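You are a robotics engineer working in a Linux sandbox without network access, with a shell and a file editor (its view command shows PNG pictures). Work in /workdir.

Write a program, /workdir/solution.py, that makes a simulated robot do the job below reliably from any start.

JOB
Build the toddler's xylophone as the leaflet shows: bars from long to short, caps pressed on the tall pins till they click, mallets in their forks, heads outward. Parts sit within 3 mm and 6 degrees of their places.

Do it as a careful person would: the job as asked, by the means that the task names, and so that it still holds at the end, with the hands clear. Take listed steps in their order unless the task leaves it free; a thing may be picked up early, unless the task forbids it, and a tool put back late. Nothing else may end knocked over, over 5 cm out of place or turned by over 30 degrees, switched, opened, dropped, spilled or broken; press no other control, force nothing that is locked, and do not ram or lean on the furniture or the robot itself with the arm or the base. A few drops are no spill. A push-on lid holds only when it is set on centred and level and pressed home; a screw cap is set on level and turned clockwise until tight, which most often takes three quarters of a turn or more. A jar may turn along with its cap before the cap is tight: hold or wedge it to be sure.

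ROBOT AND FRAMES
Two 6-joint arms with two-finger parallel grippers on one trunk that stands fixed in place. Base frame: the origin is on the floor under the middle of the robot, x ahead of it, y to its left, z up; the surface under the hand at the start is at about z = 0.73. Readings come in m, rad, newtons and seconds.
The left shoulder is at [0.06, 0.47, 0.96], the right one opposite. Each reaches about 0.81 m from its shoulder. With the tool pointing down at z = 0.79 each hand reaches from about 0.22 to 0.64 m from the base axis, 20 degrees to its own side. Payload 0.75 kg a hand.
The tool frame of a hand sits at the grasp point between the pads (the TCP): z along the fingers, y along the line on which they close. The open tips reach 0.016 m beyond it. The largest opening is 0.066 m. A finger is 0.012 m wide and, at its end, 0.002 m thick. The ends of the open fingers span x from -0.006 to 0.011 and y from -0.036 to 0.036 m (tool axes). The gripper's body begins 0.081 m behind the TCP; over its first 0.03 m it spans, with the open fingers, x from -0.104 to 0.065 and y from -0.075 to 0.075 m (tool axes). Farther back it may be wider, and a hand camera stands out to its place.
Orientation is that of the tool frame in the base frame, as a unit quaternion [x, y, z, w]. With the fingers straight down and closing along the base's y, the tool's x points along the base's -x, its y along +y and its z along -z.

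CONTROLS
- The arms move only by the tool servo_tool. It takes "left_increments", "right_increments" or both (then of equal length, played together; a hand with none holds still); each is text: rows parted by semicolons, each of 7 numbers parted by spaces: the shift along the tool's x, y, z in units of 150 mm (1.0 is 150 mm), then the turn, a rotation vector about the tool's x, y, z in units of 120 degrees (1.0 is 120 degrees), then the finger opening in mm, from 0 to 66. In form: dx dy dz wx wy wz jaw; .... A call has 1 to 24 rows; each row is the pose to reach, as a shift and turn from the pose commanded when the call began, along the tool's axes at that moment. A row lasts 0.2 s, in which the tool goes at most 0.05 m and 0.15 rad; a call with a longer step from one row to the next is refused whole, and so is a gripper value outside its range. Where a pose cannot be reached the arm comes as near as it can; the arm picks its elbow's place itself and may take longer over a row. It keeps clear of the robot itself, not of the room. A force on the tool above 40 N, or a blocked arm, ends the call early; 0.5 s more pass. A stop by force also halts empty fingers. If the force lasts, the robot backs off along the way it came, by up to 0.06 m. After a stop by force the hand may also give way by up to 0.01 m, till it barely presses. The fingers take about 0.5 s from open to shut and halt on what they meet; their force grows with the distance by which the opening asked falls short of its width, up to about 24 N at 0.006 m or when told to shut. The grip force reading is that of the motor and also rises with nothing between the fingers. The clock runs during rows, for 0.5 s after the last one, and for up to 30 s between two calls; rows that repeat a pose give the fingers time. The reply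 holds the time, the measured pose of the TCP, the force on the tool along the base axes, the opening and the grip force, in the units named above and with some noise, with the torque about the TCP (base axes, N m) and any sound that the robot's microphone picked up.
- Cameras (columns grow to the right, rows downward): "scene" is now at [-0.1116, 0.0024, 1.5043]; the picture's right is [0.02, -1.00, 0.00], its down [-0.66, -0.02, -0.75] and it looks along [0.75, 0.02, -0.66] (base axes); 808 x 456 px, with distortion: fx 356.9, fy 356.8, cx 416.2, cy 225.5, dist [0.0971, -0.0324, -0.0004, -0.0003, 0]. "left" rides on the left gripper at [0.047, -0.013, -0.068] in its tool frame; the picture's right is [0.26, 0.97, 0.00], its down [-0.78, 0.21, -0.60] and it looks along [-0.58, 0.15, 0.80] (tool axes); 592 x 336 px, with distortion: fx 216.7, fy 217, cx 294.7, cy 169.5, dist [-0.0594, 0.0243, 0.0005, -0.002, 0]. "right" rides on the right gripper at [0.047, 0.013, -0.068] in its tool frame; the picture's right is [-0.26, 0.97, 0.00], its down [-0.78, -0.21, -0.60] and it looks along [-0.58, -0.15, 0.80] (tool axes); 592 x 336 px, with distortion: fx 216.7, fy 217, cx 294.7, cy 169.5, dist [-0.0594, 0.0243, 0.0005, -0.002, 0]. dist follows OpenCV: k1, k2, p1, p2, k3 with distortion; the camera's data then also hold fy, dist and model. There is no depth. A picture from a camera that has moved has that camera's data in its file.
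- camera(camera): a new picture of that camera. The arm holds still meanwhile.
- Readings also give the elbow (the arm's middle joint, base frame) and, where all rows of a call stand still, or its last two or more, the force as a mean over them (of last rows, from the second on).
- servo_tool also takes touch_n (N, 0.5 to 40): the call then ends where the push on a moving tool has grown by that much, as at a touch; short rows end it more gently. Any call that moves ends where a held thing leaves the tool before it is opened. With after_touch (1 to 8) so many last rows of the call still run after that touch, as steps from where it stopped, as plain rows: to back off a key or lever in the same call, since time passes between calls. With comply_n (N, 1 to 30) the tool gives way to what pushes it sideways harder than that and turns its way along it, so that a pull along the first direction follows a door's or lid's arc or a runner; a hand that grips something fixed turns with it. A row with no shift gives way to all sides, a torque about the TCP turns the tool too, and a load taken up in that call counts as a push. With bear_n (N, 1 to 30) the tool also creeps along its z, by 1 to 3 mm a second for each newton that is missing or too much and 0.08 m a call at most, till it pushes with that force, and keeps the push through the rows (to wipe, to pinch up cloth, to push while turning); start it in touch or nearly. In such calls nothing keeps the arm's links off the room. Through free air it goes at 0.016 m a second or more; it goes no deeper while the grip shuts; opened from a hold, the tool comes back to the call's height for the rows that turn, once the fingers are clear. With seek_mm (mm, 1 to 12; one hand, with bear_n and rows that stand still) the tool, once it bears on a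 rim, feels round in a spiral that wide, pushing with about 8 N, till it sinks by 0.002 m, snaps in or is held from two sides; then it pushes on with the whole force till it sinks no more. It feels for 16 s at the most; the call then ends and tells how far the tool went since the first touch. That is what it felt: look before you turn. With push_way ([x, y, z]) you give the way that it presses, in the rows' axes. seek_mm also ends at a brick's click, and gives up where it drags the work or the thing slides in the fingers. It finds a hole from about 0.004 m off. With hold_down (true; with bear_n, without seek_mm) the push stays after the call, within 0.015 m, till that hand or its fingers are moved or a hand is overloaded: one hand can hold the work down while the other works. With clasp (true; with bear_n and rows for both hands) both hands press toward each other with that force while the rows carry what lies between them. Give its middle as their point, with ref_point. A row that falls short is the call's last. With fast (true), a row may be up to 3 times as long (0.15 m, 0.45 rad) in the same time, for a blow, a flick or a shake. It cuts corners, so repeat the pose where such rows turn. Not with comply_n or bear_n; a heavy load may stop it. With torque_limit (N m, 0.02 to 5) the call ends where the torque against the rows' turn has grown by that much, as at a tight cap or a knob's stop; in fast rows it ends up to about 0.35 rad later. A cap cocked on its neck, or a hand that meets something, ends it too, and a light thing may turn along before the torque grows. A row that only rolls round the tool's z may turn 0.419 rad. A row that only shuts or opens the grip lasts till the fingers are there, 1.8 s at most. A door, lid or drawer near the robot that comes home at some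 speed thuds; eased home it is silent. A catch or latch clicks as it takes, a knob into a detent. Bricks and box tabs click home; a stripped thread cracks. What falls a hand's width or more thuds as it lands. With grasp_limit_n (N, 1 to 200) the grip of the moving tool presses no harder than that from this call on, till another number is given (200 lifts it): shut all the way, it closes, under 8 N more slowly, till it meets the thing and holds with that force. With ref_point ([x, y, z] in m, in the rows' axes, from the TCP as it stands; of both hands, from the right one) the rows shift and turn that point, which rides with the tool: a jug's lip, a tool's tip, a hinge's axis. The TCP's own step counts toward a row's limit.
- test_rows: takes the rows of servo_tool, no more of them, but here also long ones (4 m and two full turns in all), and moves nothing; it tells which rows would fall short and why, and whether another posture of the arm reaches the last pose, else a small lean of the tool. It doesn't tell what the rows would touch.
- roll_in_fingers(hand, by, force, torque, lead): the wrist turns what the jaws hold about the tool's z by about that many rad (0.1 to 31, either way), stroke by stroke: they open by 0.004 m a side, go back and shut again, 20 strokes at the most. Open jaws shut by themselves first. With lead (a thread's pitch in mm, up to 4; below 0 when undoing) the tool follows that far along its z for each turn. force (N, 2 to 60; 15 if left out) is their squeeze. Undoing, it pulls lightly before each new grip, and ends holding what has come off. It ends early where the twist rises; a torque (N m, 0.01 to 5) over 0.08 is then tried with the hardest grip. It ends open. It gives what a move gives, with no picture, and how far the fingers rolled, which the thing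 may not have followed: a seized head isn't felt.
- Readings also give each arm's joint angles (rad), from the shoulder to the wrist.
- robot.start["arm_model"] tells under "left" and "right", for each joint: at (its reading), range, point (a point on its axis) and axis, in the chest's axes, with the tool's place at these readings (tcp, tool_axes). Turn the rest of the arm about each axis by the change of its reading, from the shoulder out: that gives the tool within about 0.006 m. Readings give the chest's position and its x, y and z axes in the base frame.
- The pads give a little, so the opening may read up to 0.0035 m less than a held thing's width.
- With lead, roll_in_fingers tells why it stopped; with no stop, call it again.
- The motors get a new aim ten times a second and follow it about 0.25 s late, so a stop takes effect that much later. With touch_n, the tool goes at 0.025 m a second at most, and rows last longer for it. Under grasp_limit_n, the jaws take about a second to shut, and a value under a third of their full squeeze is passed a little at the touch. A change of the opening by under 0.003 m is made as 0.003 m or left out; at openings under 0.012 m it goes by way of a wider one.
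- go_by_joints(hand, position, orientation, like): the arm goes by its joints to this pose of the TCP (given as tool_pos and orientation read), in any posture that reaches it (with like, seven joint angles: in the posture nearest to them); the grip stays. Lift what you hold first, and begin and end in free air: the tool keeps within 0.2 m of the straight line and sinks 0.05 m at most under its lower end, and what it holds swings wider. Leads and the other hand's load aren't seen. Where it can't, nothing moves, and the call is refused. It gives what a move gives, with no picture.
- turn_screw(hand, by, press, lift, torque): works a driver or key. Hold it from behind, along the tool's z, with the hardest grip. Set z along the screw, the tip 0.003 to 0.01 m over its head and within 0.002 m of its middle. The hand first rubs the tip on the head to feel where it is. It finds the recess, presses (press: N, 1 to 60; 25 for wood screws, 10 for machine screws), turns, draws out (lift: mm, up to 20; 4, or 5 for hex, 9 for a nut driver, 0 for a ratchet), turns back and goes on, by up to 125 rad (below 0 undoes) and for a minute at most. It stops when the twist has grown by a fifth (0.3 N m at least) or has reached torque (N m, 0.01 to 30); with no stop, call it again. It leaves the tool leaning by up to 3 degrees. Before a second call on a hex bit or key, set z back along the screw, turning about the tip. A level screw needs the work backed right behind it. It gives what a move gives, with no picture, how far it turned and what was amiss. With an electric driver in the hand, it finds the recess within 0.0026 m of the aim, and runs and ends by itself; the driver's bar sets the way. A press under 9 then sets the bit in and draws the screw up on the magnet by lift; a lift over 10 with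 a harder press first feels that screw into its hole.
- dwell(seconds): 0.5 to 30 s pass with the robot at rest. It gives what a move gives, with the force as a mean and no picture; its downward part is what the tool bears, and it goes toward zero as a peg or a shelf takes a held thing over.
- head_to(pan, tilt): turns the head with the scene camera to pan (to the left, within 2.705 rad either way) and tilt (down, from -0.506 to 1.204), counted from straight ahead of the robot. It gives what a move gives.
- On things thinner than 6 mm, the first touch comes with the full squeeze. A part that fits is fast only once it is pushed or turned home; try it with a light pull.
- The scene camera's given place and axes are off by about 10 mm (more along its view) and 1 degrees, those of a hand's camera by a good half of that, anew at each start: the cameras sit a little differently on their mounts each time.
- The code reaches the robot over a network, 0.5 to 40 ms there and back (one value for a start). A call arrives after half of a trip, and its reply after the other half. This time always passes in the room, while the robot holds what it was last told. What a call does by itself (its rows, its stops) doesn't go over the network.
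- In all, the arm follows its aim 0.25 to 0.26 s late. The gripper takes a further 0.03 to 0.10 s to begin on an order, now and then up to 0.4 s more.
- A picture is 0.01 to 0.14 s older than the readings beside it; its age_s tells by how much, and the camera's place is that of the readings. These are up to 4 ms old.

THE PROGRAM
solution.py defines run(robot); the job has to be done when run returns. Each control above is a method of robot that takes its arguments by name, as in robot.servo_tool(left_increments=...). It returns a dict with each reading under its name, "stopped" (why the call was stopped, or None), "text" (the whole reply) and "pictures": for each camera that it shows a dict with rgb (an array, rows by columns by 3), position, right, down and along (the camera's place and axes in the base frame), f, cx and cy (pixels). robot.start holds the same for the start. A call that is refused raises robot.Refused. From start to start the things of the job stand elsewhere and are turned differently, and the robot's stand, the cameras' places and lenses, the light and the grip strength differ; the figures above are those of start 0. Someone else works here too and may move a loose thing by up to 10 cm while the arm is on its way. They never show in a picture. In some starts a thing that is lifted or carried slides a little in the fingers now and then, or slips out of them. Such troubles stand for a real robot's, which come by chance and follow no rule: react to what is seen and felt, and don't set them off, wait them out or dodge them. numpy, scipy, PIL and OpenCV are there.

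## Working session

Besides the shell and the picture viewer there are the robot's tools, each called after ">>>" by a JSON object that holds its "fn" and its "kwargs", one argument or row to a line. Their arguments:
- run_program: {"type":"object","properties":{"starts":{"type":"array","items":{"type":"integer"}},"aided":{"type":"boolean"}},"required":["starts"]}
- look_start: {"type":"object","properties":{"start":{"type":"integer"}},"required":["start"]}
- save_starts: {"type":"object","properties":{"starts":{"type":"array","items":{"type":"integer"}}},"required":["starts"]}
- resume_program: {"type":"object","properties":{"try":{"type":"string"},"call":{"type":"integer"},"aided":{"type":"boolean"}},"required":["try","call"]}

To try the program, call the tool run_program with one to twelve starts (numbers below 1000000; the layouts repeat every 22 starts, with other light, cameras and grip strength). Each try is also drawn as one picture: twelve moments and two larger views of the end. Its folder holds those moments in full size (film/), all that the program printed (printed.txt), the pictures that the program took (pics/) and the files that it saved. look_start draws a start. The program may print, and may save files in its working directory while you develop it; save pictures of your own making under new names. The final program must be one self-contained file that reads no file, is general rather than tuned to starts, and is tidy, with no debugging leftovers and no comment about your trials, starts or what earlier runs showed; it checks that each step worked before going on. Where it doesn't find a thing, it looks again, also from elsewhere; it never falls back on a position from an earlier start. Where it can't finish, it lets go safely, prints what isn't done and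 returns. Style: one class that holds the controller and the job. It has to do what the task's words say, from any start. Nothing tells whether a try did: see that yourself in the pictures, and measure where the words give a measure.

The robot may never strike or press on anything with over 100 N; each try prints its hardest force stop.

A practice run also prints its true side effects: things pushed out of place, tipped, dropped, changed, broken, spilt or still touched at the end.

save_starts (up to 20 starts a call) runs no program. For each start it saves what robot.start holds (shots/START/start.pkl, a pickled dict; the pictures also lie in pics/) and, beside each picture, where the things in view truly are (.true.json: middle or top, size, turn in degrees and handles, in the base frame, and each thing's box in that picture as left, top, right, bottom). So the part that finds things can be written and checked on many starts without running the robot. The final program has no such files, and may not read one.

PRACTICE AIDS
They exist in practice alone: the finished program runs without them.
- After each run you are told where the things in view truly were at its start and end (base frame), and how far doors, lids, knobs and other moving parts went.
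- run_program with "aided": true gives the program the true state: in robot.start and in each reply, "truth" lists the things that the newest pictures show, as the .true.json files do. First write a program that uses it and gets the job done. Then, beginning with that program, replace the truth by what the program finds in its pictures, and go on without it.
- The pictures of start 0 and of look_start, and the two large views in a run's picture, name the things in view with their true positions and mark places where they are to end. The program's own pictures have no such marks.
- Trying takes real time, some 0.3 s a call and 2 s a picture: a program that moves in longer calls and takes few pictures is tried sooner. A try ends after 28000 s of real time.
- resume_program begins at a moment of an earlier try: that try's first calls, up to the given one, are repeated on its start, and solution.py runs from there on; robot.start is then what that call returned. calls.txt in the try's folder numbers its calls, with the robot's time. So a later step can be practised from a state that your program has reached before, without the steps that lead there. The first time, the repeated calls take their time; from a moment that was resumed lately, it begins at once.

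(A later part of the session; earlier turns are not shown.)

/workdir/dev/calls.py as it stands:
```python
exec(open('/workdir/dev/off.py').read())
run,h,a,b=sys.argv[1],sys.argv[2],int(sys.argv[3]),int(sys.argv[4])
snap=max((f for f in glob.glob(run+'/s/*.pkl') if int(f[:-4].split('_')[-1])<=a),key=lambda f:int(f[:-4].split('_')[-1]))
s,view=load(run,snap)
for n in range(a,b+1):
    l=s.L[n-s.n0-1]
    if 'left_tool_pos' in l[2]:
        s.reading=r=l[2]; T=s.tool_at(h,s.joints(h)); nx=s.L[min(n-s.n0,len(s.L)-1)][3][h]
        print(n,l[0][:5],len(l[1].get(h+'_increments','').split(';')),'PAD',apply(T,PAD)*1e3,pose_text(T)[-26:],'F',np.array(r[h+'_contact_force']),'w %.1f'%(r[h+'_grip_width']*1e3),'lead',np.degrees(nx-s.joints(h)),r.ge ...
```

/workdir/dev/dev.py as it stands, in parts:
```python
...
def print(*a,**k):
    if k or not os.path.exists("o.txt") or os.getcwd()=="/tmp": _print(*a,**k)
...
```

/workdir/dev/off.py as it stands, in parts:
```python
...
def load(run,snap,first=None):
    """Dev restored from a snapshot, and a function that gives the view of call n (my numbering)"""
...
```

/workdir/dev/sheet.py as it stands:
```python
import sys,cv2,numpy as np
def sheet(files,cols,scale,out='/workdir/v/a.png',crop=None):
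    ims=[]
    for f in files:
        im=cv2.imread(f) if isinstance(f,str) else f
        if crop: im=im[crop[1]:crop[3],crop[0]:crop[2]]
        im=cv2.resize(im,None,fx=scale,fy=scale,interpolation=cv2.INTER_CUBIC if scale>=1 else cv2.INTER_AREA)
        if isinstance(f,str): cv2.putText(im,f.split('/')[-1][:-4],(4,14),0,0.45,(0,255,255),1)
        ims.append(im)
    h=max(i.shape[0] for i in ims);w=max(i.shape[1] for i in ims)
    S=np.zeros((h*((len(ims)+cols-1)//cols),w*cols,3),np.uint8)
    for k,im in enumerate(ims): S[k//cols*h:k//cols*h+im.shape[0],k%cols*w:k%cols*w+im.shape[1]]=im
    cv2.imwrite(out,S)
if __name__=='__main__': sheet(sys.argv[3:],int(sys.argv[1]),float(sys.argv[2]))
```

```bash
cd /workdir && cat > /tmp/g.py <<'E'
import pickle,glob,collections,re
for f in ['runs/021_start1/log.pkl','runs/021_start4/log.pkl']:
    L=pickle.load(open(f,'rb'))
    print(f,len(L))
    for i,l in enumerate(L):
        t=l[2].get('text','')
        if 'out of reach' in t:
            print('  ',i+1,[x[:400] for x in t.split('\n') if 'reach' in x],[k for k in l[2] if not k.startswith(('left','right','chest','head'))])
E
python3 /tmp/g.py | cut -c1-620 | head -20; awk '$1>=530 && $1<=560' runs/021_start2/o.txt | cut -c1-200; python3 dev/calls.py runs/021_start2 right 534 546
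```

```text
runs/021_start1/log.pkl 395
   50 ["right hand out of reach, approached as far as the arm can: row 15 (row 15: the arm would meet the robot's body; short by 0.029 m and 0.017 rad)"] ['stopped', 'text', 'clock']
   52 ["right hand out of reach, approached as far as the arm can: row 8 (row 8: the arm would meet the robot's body; short by 0.005 m and 0.017 rad)"] ['stopped', 'text', 'clock']
   53 ["right hand out of reach, approached as far as the arm can: row 2 (row 2: the arm would meet the robot's body; short by 0.004 m and 0.017 rad)"] ['stopped', 'text', 'clock']
   54 ["right hand out of reach, approached as far as the arm can: row 2 (row 2: the arm would meet the robot's body; short by 0.004 m and 0.017 rad)"] ['stopped', 'text', 'clock']
   55 ["right hand out of reach, approached as far as the arm can: row 2 (row 2: the arm would meet the robot's body; short by 0.003 m and 0.017 rad)"] ['stopped', 'text', 'clock']
   56 ["right hand out of reach, approached as far as the arm can: row 2 (row 2: the arm would meet the robot's body; short by 0.005 m and 0.017 rad)"] ['stopped', 'text', 'clock']
   57 ["right hand out of reach, approached as far as the arm can: row 2 (row 2: the arm would meet the robot's body; short by 0.004 m and 0.017 rad)"] ['stopped', 'text', 'clock']
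runs/021_start4/log.pkl 902
   822 ["right hand out of reach, approached as far as the arm can: row 11 (row 11: the arm would meet the robot's body; short by 0.009 m and 0.0 rad)"] ['stopped', 'text', 'clock']
   823 ["right hand out of reach, approached as far as the arm can: row 7 (row 7: the arm would meet the robot's body; short by 0.007 m and 0.017 rad)"] ['stopped', 'text', 'clock']
   824 ["right hand out of reach, approached as far as the arm can: row 1 (row 1: the arm would meet the robot's body; short by 0.003 m and 0.052 rad)"] ['stopped', 'text', 'clock']
   825 ["right hand out of reach, approached as far as the arm can: row 2 (row 2: the arm would meet the robot's body; short by 0.004 m and 0.035 rad)"] ['stopped', 'text', 'clock']
   826 ["right hand out of reach, approached as far as the arm can: row 2 (row 2: the arm would meet the robot's body; short by 0.004 m and 0.07 rad)"] ['stopped', 'text', 'clock']
   827 ["right hand out of reach, approached as far as the arm can: row 2 (row 2: the arm would meet the robot's body; short by 0.004 m and 0.07 rad)"] ['stopped', 'text', 'clock']
   829 ['right hand out of reach, approached as far as the arm can: row 3 (row 3: joint 6 at its end (1 is at the shoulder); short by 0.01 m and 0.087 rad)'] ['stopped', 'text', 'clock']
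533 886   held d [ 0.3  0.1 -0.6] [-0.3  1.  -0.3] 1.00 26
533 886   frame 533 0.83 298 [534.3  15.7   0.7] corr [ 0.1 -0.2 -0. ] sd [0.1 0.1 0.1]
533 886   lined [ 0.4 -0.2 11.8] 1.1
534 888 entered [ 0.3 -0.4  5.3]
536 890 press 12 [-4.3, -2.5, 14.5] 0.3601870361471249
537 892 press 18 [-8.7, -4.6, 22.1] 0.4303815877898104
538 893 press 24 [-7.6, -5.1, 25.5] 0.35721763163467507
539 894 press 30 [-6.4, -5.3, 29.4] 0.38678235909968967
542 898 STOPPED servo_tool stopped in row 2 (right hand): the force on the tool passed its limit at 40 N (the readings are from after the stop); the commanded pose is now the measured one
542 898 KEY stops so far 1, the hardest at 40 N
542 898 KEY stopped in row 2 (right hand) the force on the tool passed its limit at 40 N (the readings are from after the stop); the commanded pose is now the measured one
542 898 SETBACK a move was cut short: stopped in row 2 (right hand): the force on the tool passed its limit at 40 N (the readings are from after the stop); the commanded pose is now the measured one
543 900 KEY stops so far 1, the hardest at 40 N
544 900 KEY stops so far 1, the hardest at 40 N
545 906 KEY stops so far 1, the hardest at 40 N
546 907 KEY stops so far 1, the hardest at 40 N
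547 907   frame 547 0.87 447 [534.8  15.    0.7] corr [-0.1  0.1 -0.1] sd [0.1 0.1 0.1]
547 907   verify cap [0.1 0.1 0.8] 0.91 53
548 912 KEY stops so far 1, the hardest at 40 N
549 914 KEY stops so far 1, the hardest at 40 N
550 914   frame 550 0.83 264 [534.7  15.3   0.7] corr [ 0.  -0.3 -0.2] sd [0.1 0.1 0.1]
551 916 KEY stops so far 1, the hardest at 40 N
552 916   frame 552 0.78 218 [534.7  15.4   0.7] corr [-0.  -0.1  0.2] sd [0.1 0.1 0.1]
553 919 KEY stops so far 1, the hardest at 40 N
554 920 KEY stops so far 1, the hardest at 40 N
555 922 KEY stops so far 1, the hardest at 40 N
556 922 KEY stops so far 1, the hardest at 40 N
557 924 KEY heard snap
557 924 KEY stops so far 1, the hardest at 40 N
557 924 press 18 [-0.6, 0.2, 20.2] 1.435833256756669
558 925 KEY stops so far 1, the hardest at 40 N
559 927 KEY stops so far 1, the hardest at 40 N
560 932 KEY stops so far 1, the hardest at 40 N
534 servo 6 PAD [ 600.7 -137.    56.7] 2.3] az 61 tilt 50 xz 0.77 F [-3.6 -0.3  2.3] w 14.6 lead [-0.3 -0.4 -0.9  0.7 -0.3 -0.7] 
535 servo 3 PAD [ 600.7 -137.    52.7] 8.2] az 61 tilt 50 xz 0.77 F [-2.9 -1.2  3.5] w 14.6 lead [-0.3 -0.5 -1.   0.4 -0.1 -0.3] 
536 servo 4 PAD [ 600.9 -136.8   52.3] 7.8] az 61 tilt 50 xz 0.77 F [-4.3 -2.5 14.5] w 14.6 lead [-0.3  1.  -0.  -0.9 -0.5  0.1] 
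537 servo 4 PAD [ 601.1 -136.7   52.2] 7.7] az 61 tilt 51 xz 0.77 F [-8.7 -4.6 22.1] w 14.6 lead [-0.3  1.7  0.5 -1.2 -0.7  0.6] 
538 servo 4 PAD [ 601.5 -136.7   52.3] 7.8] az 61 tilt 51 xz 0.77 F [-7.6 -5.1 25.5] w 14.6 lead [-0.3  2.5  1.  -1.4 -0.7  0.3] 
539 servo 4 PAD [ 601.6 -136.7   52.3] 7.7] az 61 tilt 51 xz 0.78 F [-6.4 -5.3 29.4] w 14.6 lead [-0.3  3.3  1.3 -2.1 -0.9  0.5] 
540 servo 4 PAD [ 601.9 -136.4   52.5] 7.9] az 61 tilt 51 xz 0.78 F [-8.6 -3.5  6.2] w 14.6 lead [-0.3 -0.5 -0.9  0.  -0.3  0.4] 
541 servo 1 PAD [ 601.8 -136.3   52.6] 8. ] az 61 tilt 51 xz 0.78 F [-0.4 -1.1  2.1] w 24.6 lead [-0.3 -0.5 -0.9  0.1 -0.3  0.4] 
542 servo 6 PAD [ 602.5 -136.6   55.3] 0.7] az 61 tilt 51 xz 0.78 F [-1.3 -0.3  0.1] w 24.6 lead [0. 0. 0. 0. 0. 0.] 
543 servo 5 PAD [ 605.3 -134.1   95.9] 1. ] az 61 tilt 52 xz 0.79 F [ 3.8  1.4 -1.8] w 24.6 lead [-0.  -1.   0.1 -1.2  0.   1.3] 
544 go_by 1 PAD [ 603.5 -135.2   93. ] 8.2] az 61 tilt 52 xz 0.78 F [0.6 0.6 0.6] w 24.6 lead [-0.  -1.1 -0.  -0.  -0.1  0.4] 
545 servo 24 PAD [ 572.4 -148.1  131.7] 0.8] az 16 tilt 33 xz 0.54 F [ 0.7 -0.6 -1.2] w 65.6 lead [ 0.2 -2.  -1.2 -0.1  0.  -0.7] 
546 servo 3 PAD [ 582.2 -143.8  111.1] 9.9] az 15 tilt 35 xz 0.57 F [-3.  -2.5  1.7] w 65.6 lead [-0.3 -0.5 -1.1 -0.4 -0.2  0.5] 
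```

```bash
cd /workdir && awk '$1>=585 && $1<=690' runs/021_start12/o.txt | cut -c1-200; ls runs/021_start12/d | tail -40
```

```text
585 916   frame 585 0.86 70 [519.2 -35.6   0.1] corr [ 0.2 -0.2  0.2] sd [0.1 0.1 0.5]
585 916   verify mallet [0.4 0.6 0.1 0.  0.6 0.5] 0.98 88
585 916 DONE the left mallet
585 916 route mallet right final cost 2.50 [ 674.9 -208.7   18.5] az 58 tilt 41 xz 0.62 lee 0.09
588 928   check mallet [ 679.1 -200.4   16.8   -0.1   -0.1  -89.9] d [ 0.4 -0.1  3. ] 0.97 113
592 934   check mallet [ 679.  -200.3   16.5   -0.1   -0.1  -89.9] d [-0.1  0.1 -0.4] 0.97 108
595 939   gripped w 23.0 short -3.0 [-2.8  0.   1.4]
596 940 route mallet right final cost 0.02 [ 442.  -210.8   32.2] az 72 tilt 36 xz 0.59 lee 0.26
598 943   held d [-0.5 -0.   0.2] [ 0.6 -0.8 -1.3] 0.87 62
598 943   frame 598 0.88 43 [519.4 -35.7   0.2] corr [-0.1  0.3  0.1] sd [0.4 0.1 0.7]
603 952   held d [ 0.  -0.   0.1] [-0.7 -3.3 -1. ] 0.99 74
606 961   frame 606 0.92 350 [519.6 -36.1   0.2] corr [-0.3  0.4 -0.2] sd [0.1 0.1 0.1]
606 961 SETBACK the frame isn't where it was
606 961 route mallet right final cost 0.05 [ 442.3 -211.2   32.1] az 72 tilt 40 xz 0.64 lee 0.30
609 971   held d [-0.   0.  -0.1] [ 0.2 -0.3 -0.4] 0.92 69
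612 980   frame 612 0.92 350 [519.8 -36.3   0.2] corr [-0.2  0.2  0.2] sd [0.1 0.1 0.1]
612 980 SETBACK the frame isn't where it was
612 980 route mallet right final cost 0.05 [ 442.5 -211.3   32. ] az 72 tilt 40 xz 0.65 lee 0.30
615 989   held d [ 0.   0.  -0.2] [ 0.1 -0.2 -0.2] 0.95 72
618 998   frame 618 0.91 349 [519.9 -36.4   0.2] corr [-0.   0.1  0.1] sd [0.1 0.1 0.1]
618 998 SETBACK the frame isn't where it was
618 998 route mallet right rest [ 500.  -340.    13.   -45.9 -171.4   -1.1] cost 1.29 [ 493.7 -332.3   15.6] az -50 tilt 38 xz 0.62 lee 0.50
625 1017 route mallet right final cost 0.04 [ 545.6 -368.3   16.8] az -30 tilt 27 xz 0.46 lee 0.31
627 1025   check mallet [ 498.7 -346.7   14.1  -42.5 -172.5   -0.9] d [-1.8 -4.4  1.1] 0.95 96
631 1031   check mallet [ 499.1 -347.3   14.8  -42.  -171.6   -1.3] d [ 0.4 -0.6  0.7] 0.93 114
633 1035   gripped w 10.8 short -0.2 [-1.6  0.  -0.6]
634 1037 route mallet right final cost 0.27 [ 445.7 -151.8   35.7] az 90 tilt 30 xz 0.50 lee 0.45
637 1045   held d [-1.   0.2  0.3] [-0.  -0.3  0.1] 0.93 52
637 1045   frame 637 0.70 40 [519.8 -35.9   0.2] corr [ 0.2 -0.5 -0.2] sd [0.3 0.1 0.4]
640 1050   held d [ 0.9  0.2 -0.4] [-0.   1.1  0. ] 0.92 49
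643 1058   frame 643 0.89 370 [519.8 -36.2   0.2] corr [-0.   0.3  0.2] sd [0.1 0.1 0.1]
643 1058 SETBACK the frame isn't where it was
643 1058 route mallet right final cost 0.47 [ 445.2 -151.4   34.9] az 90 tilt 29 xz 0.49 lee 0.45
646 1066   held d [-1.  -0.3  0.3] [ 0.  -1.1 -0. ] 0.93 55
649 1074   frame 649 0.89 376 [519.8 -36.3   0.2] corr [0.1 0.1 0.1] sd [0.1 0.1 0.1]
649 1074 SETBACK the frame isn't where it was
649 1074 route mallet right final cost 0.00 [ 445.4 -151.    36.6] az 90 tilt 30 xz 0.50 lee 0.45
652 1082   held d [-0.2 -0.1  0.1] [-0.  -0.1  0. ] 0.95 57
655 1090   frame 655 0.90 373 [519.8 -36.3   0.2] corr [-0.   0.1  0.6] sd [0.1 0.1 0.1]
655 1090 SETBACK the frame isn't where it was
655 1090 route mallet right rest [280.    0.    4.    2.8  -1.6 120. ] cost 1.31 [305.7 -44.3   8.8] az -60 tilt 28 xz 0.46 lee 0.21
662 1108 route mallet right final cost 0.00 [309.6 -50.1   8.2] az 120 tilt 28 xz 0.46 lee 0.47
664 1118   check mallet [279.2  -0.5   3.4   2.8  -1.6 120.3] d [-1.5 -0.5 -0.6] 0.94 116
668 1124   check mallet [279.4  -1.1   3.9   3.2  -1.8 120.2] d [ 0.3 -0.6  0.5] 0.95 156
670 1128   gripped w 10.8 short -1.2 [-2.2 -0.   0.2]
671 1129 route mallet right final cost 0.00 [ 444.4 -142.3   35.4] az -66 tilt 28 xz 0.41 lee 0.28
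673 1134   held d [ 0.   0.3 -0.7] [-0.   0.4  0.1] 0.79 41
673 1134   frame 673 0.77 101 [519.7 -35.8   0.1] corr [ 0.2 -0.8 -0.4] sd [0.2 0.1 0.2]
676 1139   held d [ 0.2  0.  -0.6] [-0.   0.3  0.1] 0.71 37
676 1139   frame 676 0.73 85 [519.6 -35.7   0.1] corr [ 0.2 -0.4 -0.1] sd [0.2 0.1 0.3]
676 1139   lined [ 0.7  0.5 18.2  0.3  0.5 18.5] 0.3
682 1146   frame 682 0.78 91 [519.7 -35.6   0.1] corr [-0.  -0.3  0.1] sd [0.2 0.1 0.2]
682 1146   verify mallet [0.3 0.8 0.6 0.2 0.8 0.3] 0.90 89
682 1146 DONE the right mallet
682 1146 REVIEW
685 1152   frame 685 0.90 477 [519.6 -35.7   0.1] corr [ 0.1  0.1 -0.2] sd [0.1 0.1 0.1]
685 1152   verify red bar [0.6 0.9 0.5 0.6 0.5 1.1] 0.95 136
685 1152   verify orange bar [0.2 0.4 0.5 0.2 0.3 1.3] 0.96 134
685 1152   verify yellow bar [0.4 0.4 0.7 0.4 0.2 1.3] 0.99 129
685 1152   verify green bar [0.9 0.3 0.5 0.9 0.1 0.7] 0.99 109
685 1152   verify cap [0.6 0.1 0.9] 0.98 57
685 1152   verify cap [0.4 0.2 0.3] 1.00 58
685 1152   verify cap [0.2 0.4 0.1] 0.98 57
685 1152   verify cap [0.3 0.5 0.5] 1.00 58
685 1152   verify mallet [0.2 1.5 2.5 0.4 1.5 1.5] 0.92 131
688 1156   frame 688 0.92 499 [519.6 -35.8   0.1] corr [-0.1  0.2 -0.4] sd [0.1 0.1 0.1]
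688 1156   verify teal bar [1.1 0.8 0.1 1.1 0.7 0.1] 0.94 118
688 1156   verify blue bar [0.7 0.9 0.5 0.7 0.9 0.9] 1.00 111
688 1156   verify purple bar [0.4 0.3 0.2 0.4 0.4 0. ] 0.91 78
688 1156   verify cap [0.1 0.1 0.1] 1.00 58
688 1156   verify cap [0.1 0.  0.4] 1.00 58
688 1156   verify cap [0.2 0.2 0.5] 1.00 58
688 1156   verify mallet [0.2 0.1 1.1 0.5 0.1 0.5] 0.95 77
688 1156 undone ['the pink bar']
689 1158 real 1259 s, in calls 1151 s
569_check.jpg
572_check.jpg
577_frame.jpg
577_held.jpg
581_frame.jpg
581_held.jpg
585_frame.jpg
585_verify.jpg
588_check.jpg
592_check.jpg
598_frame.jpg
598_held.jpg
603_held.jpg
606_frame.jpg
609_held.jpg
612_frame.jpg
615_held.jpg
618_frame.jpg
627_check.jpg
631_check.jpg
637_frame.jpg
637_held.jpg
640_held.jpg
643_frame.jpg
646_held.jpg
649_frame.jpg
652_held.jpg
655_frame.jpg
664_check.jpg
668_check.jpg
673_frame.jpg
673_held.jpg
676_frame.jpg
676_held.jpg
682_frame.jpg
682_verify.jpg
685_frame.jpg
685_verify.jpg
688_frame.jpg
688_verify.jpg
```

```bash
cd /workdir && D=runs/021_start12/d; python3 dev/sheet.py 2 0.7 $D/577_frame.jpg $D/581_frame.jpg $D/598_frame.jpg $D/603_held.jpg $D/637_frame.jpg $D/688_frame.jpg
```

```text
(no output)
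```

View /workdir/v/a.png

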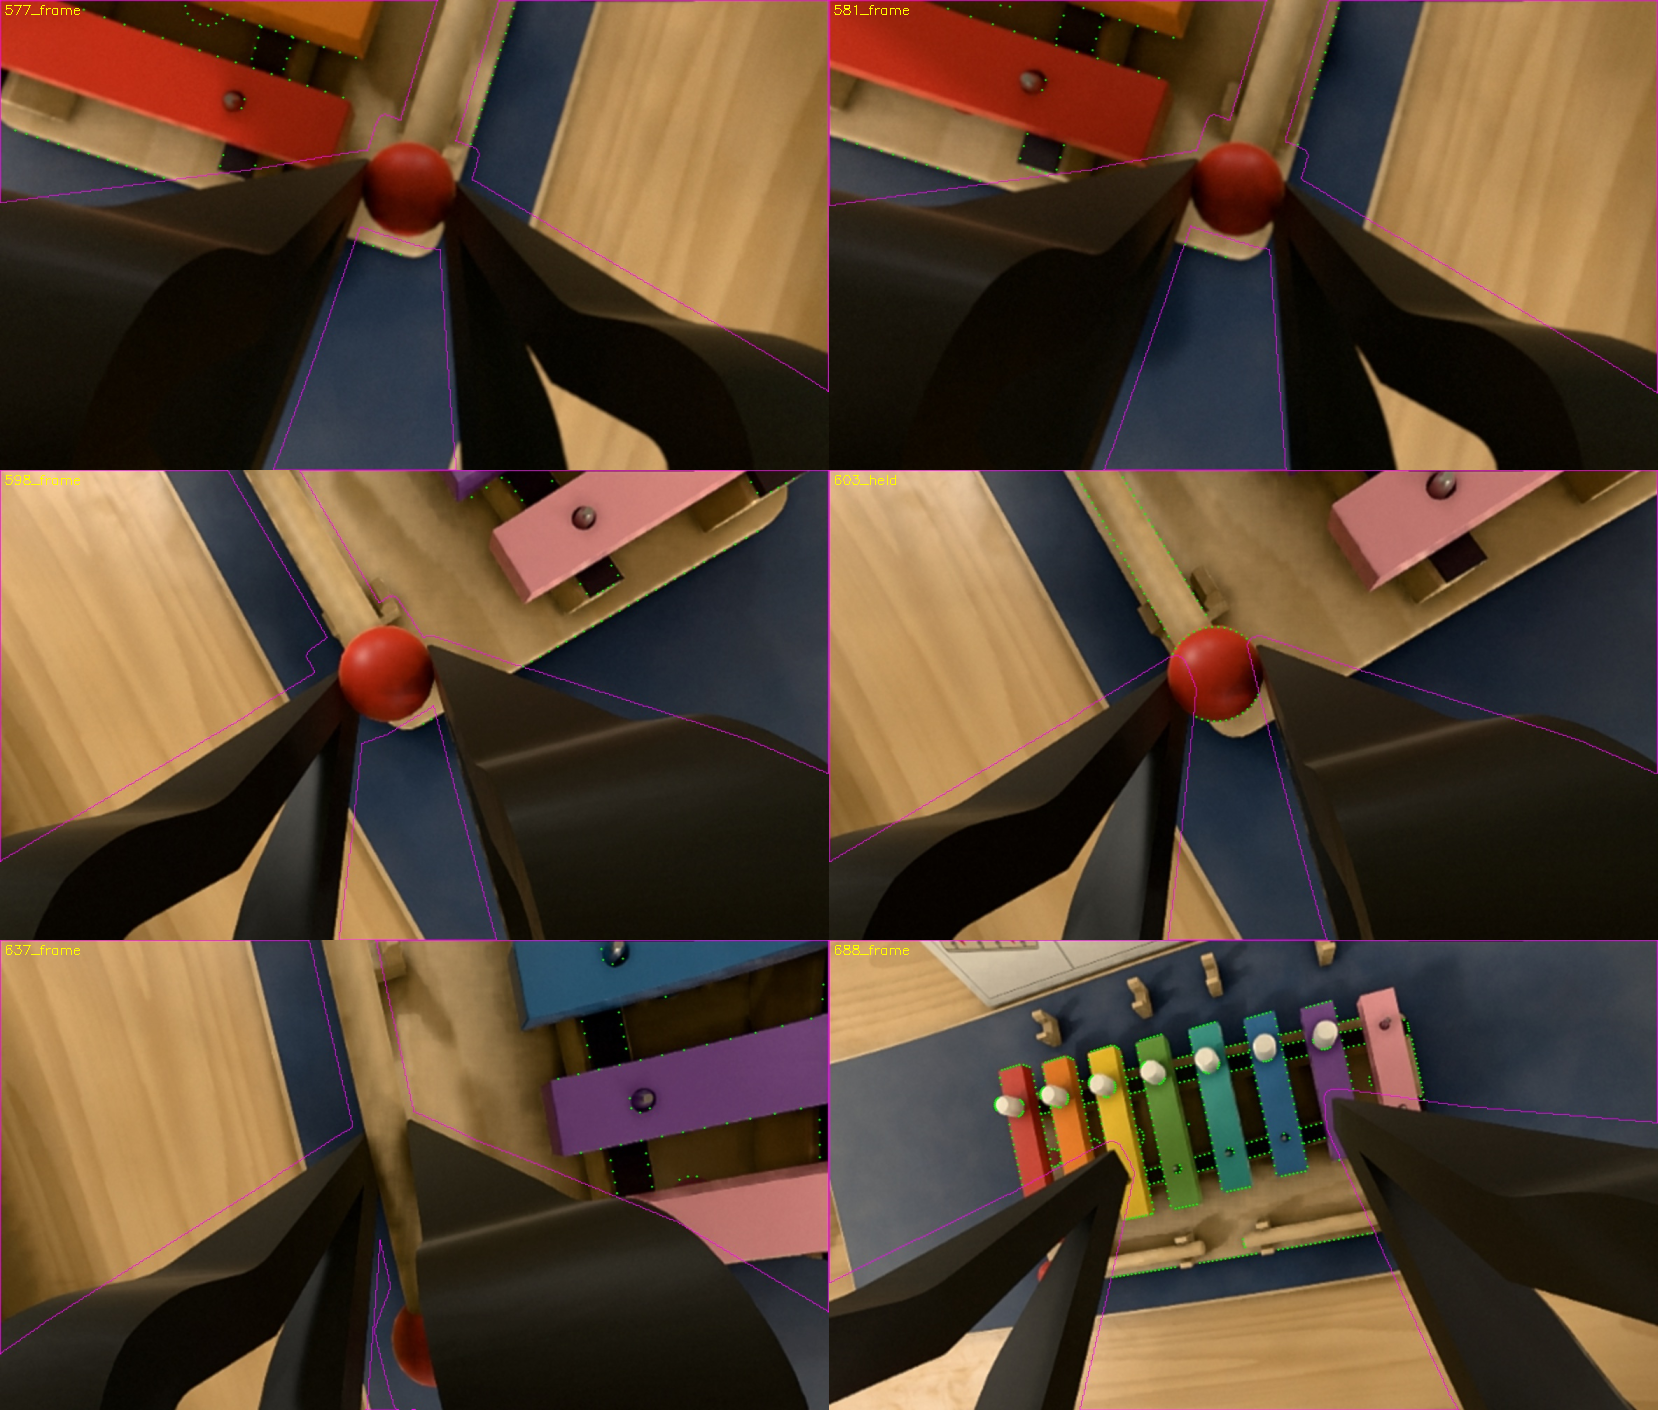

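```bash
cd /workdir && ls runs/021_start12 runs/021_start12/film | head -50; cat runs/021_start12/printed.txt | tail; for s in 1 2 4 5 7 11 12 21; do echo $s $(grep -c "DONE" runs/021_start$s/o.txt) $(grep -c "heard.*snap" runs/021_start$s/o.txt) $(tail -2 runs/021_start$s/printed.txt); done
```

```text
runs/021_start12:
calls.txt
d
film
film.png
log.pkl
o.txt
pics
printed.txt
s
solution.py

runs/021_start12/film:
00_0s.png
01_35s.png
02_84s.png
03_142s.png
04_201s.png
05_286s.png
06_396s.png
07_548s.png
08_712s.png
09_879s.png
10_1034s.png
11_1159s.png
undone 2
1 7 0 undone 11
2 20 8 undone 1
4 18 8 undone 1
5 18 8 undone 0
7 18 8 undone 1
11 18 8 undone 0
12 19 7 undone 2
21 19 8 undone 1
```

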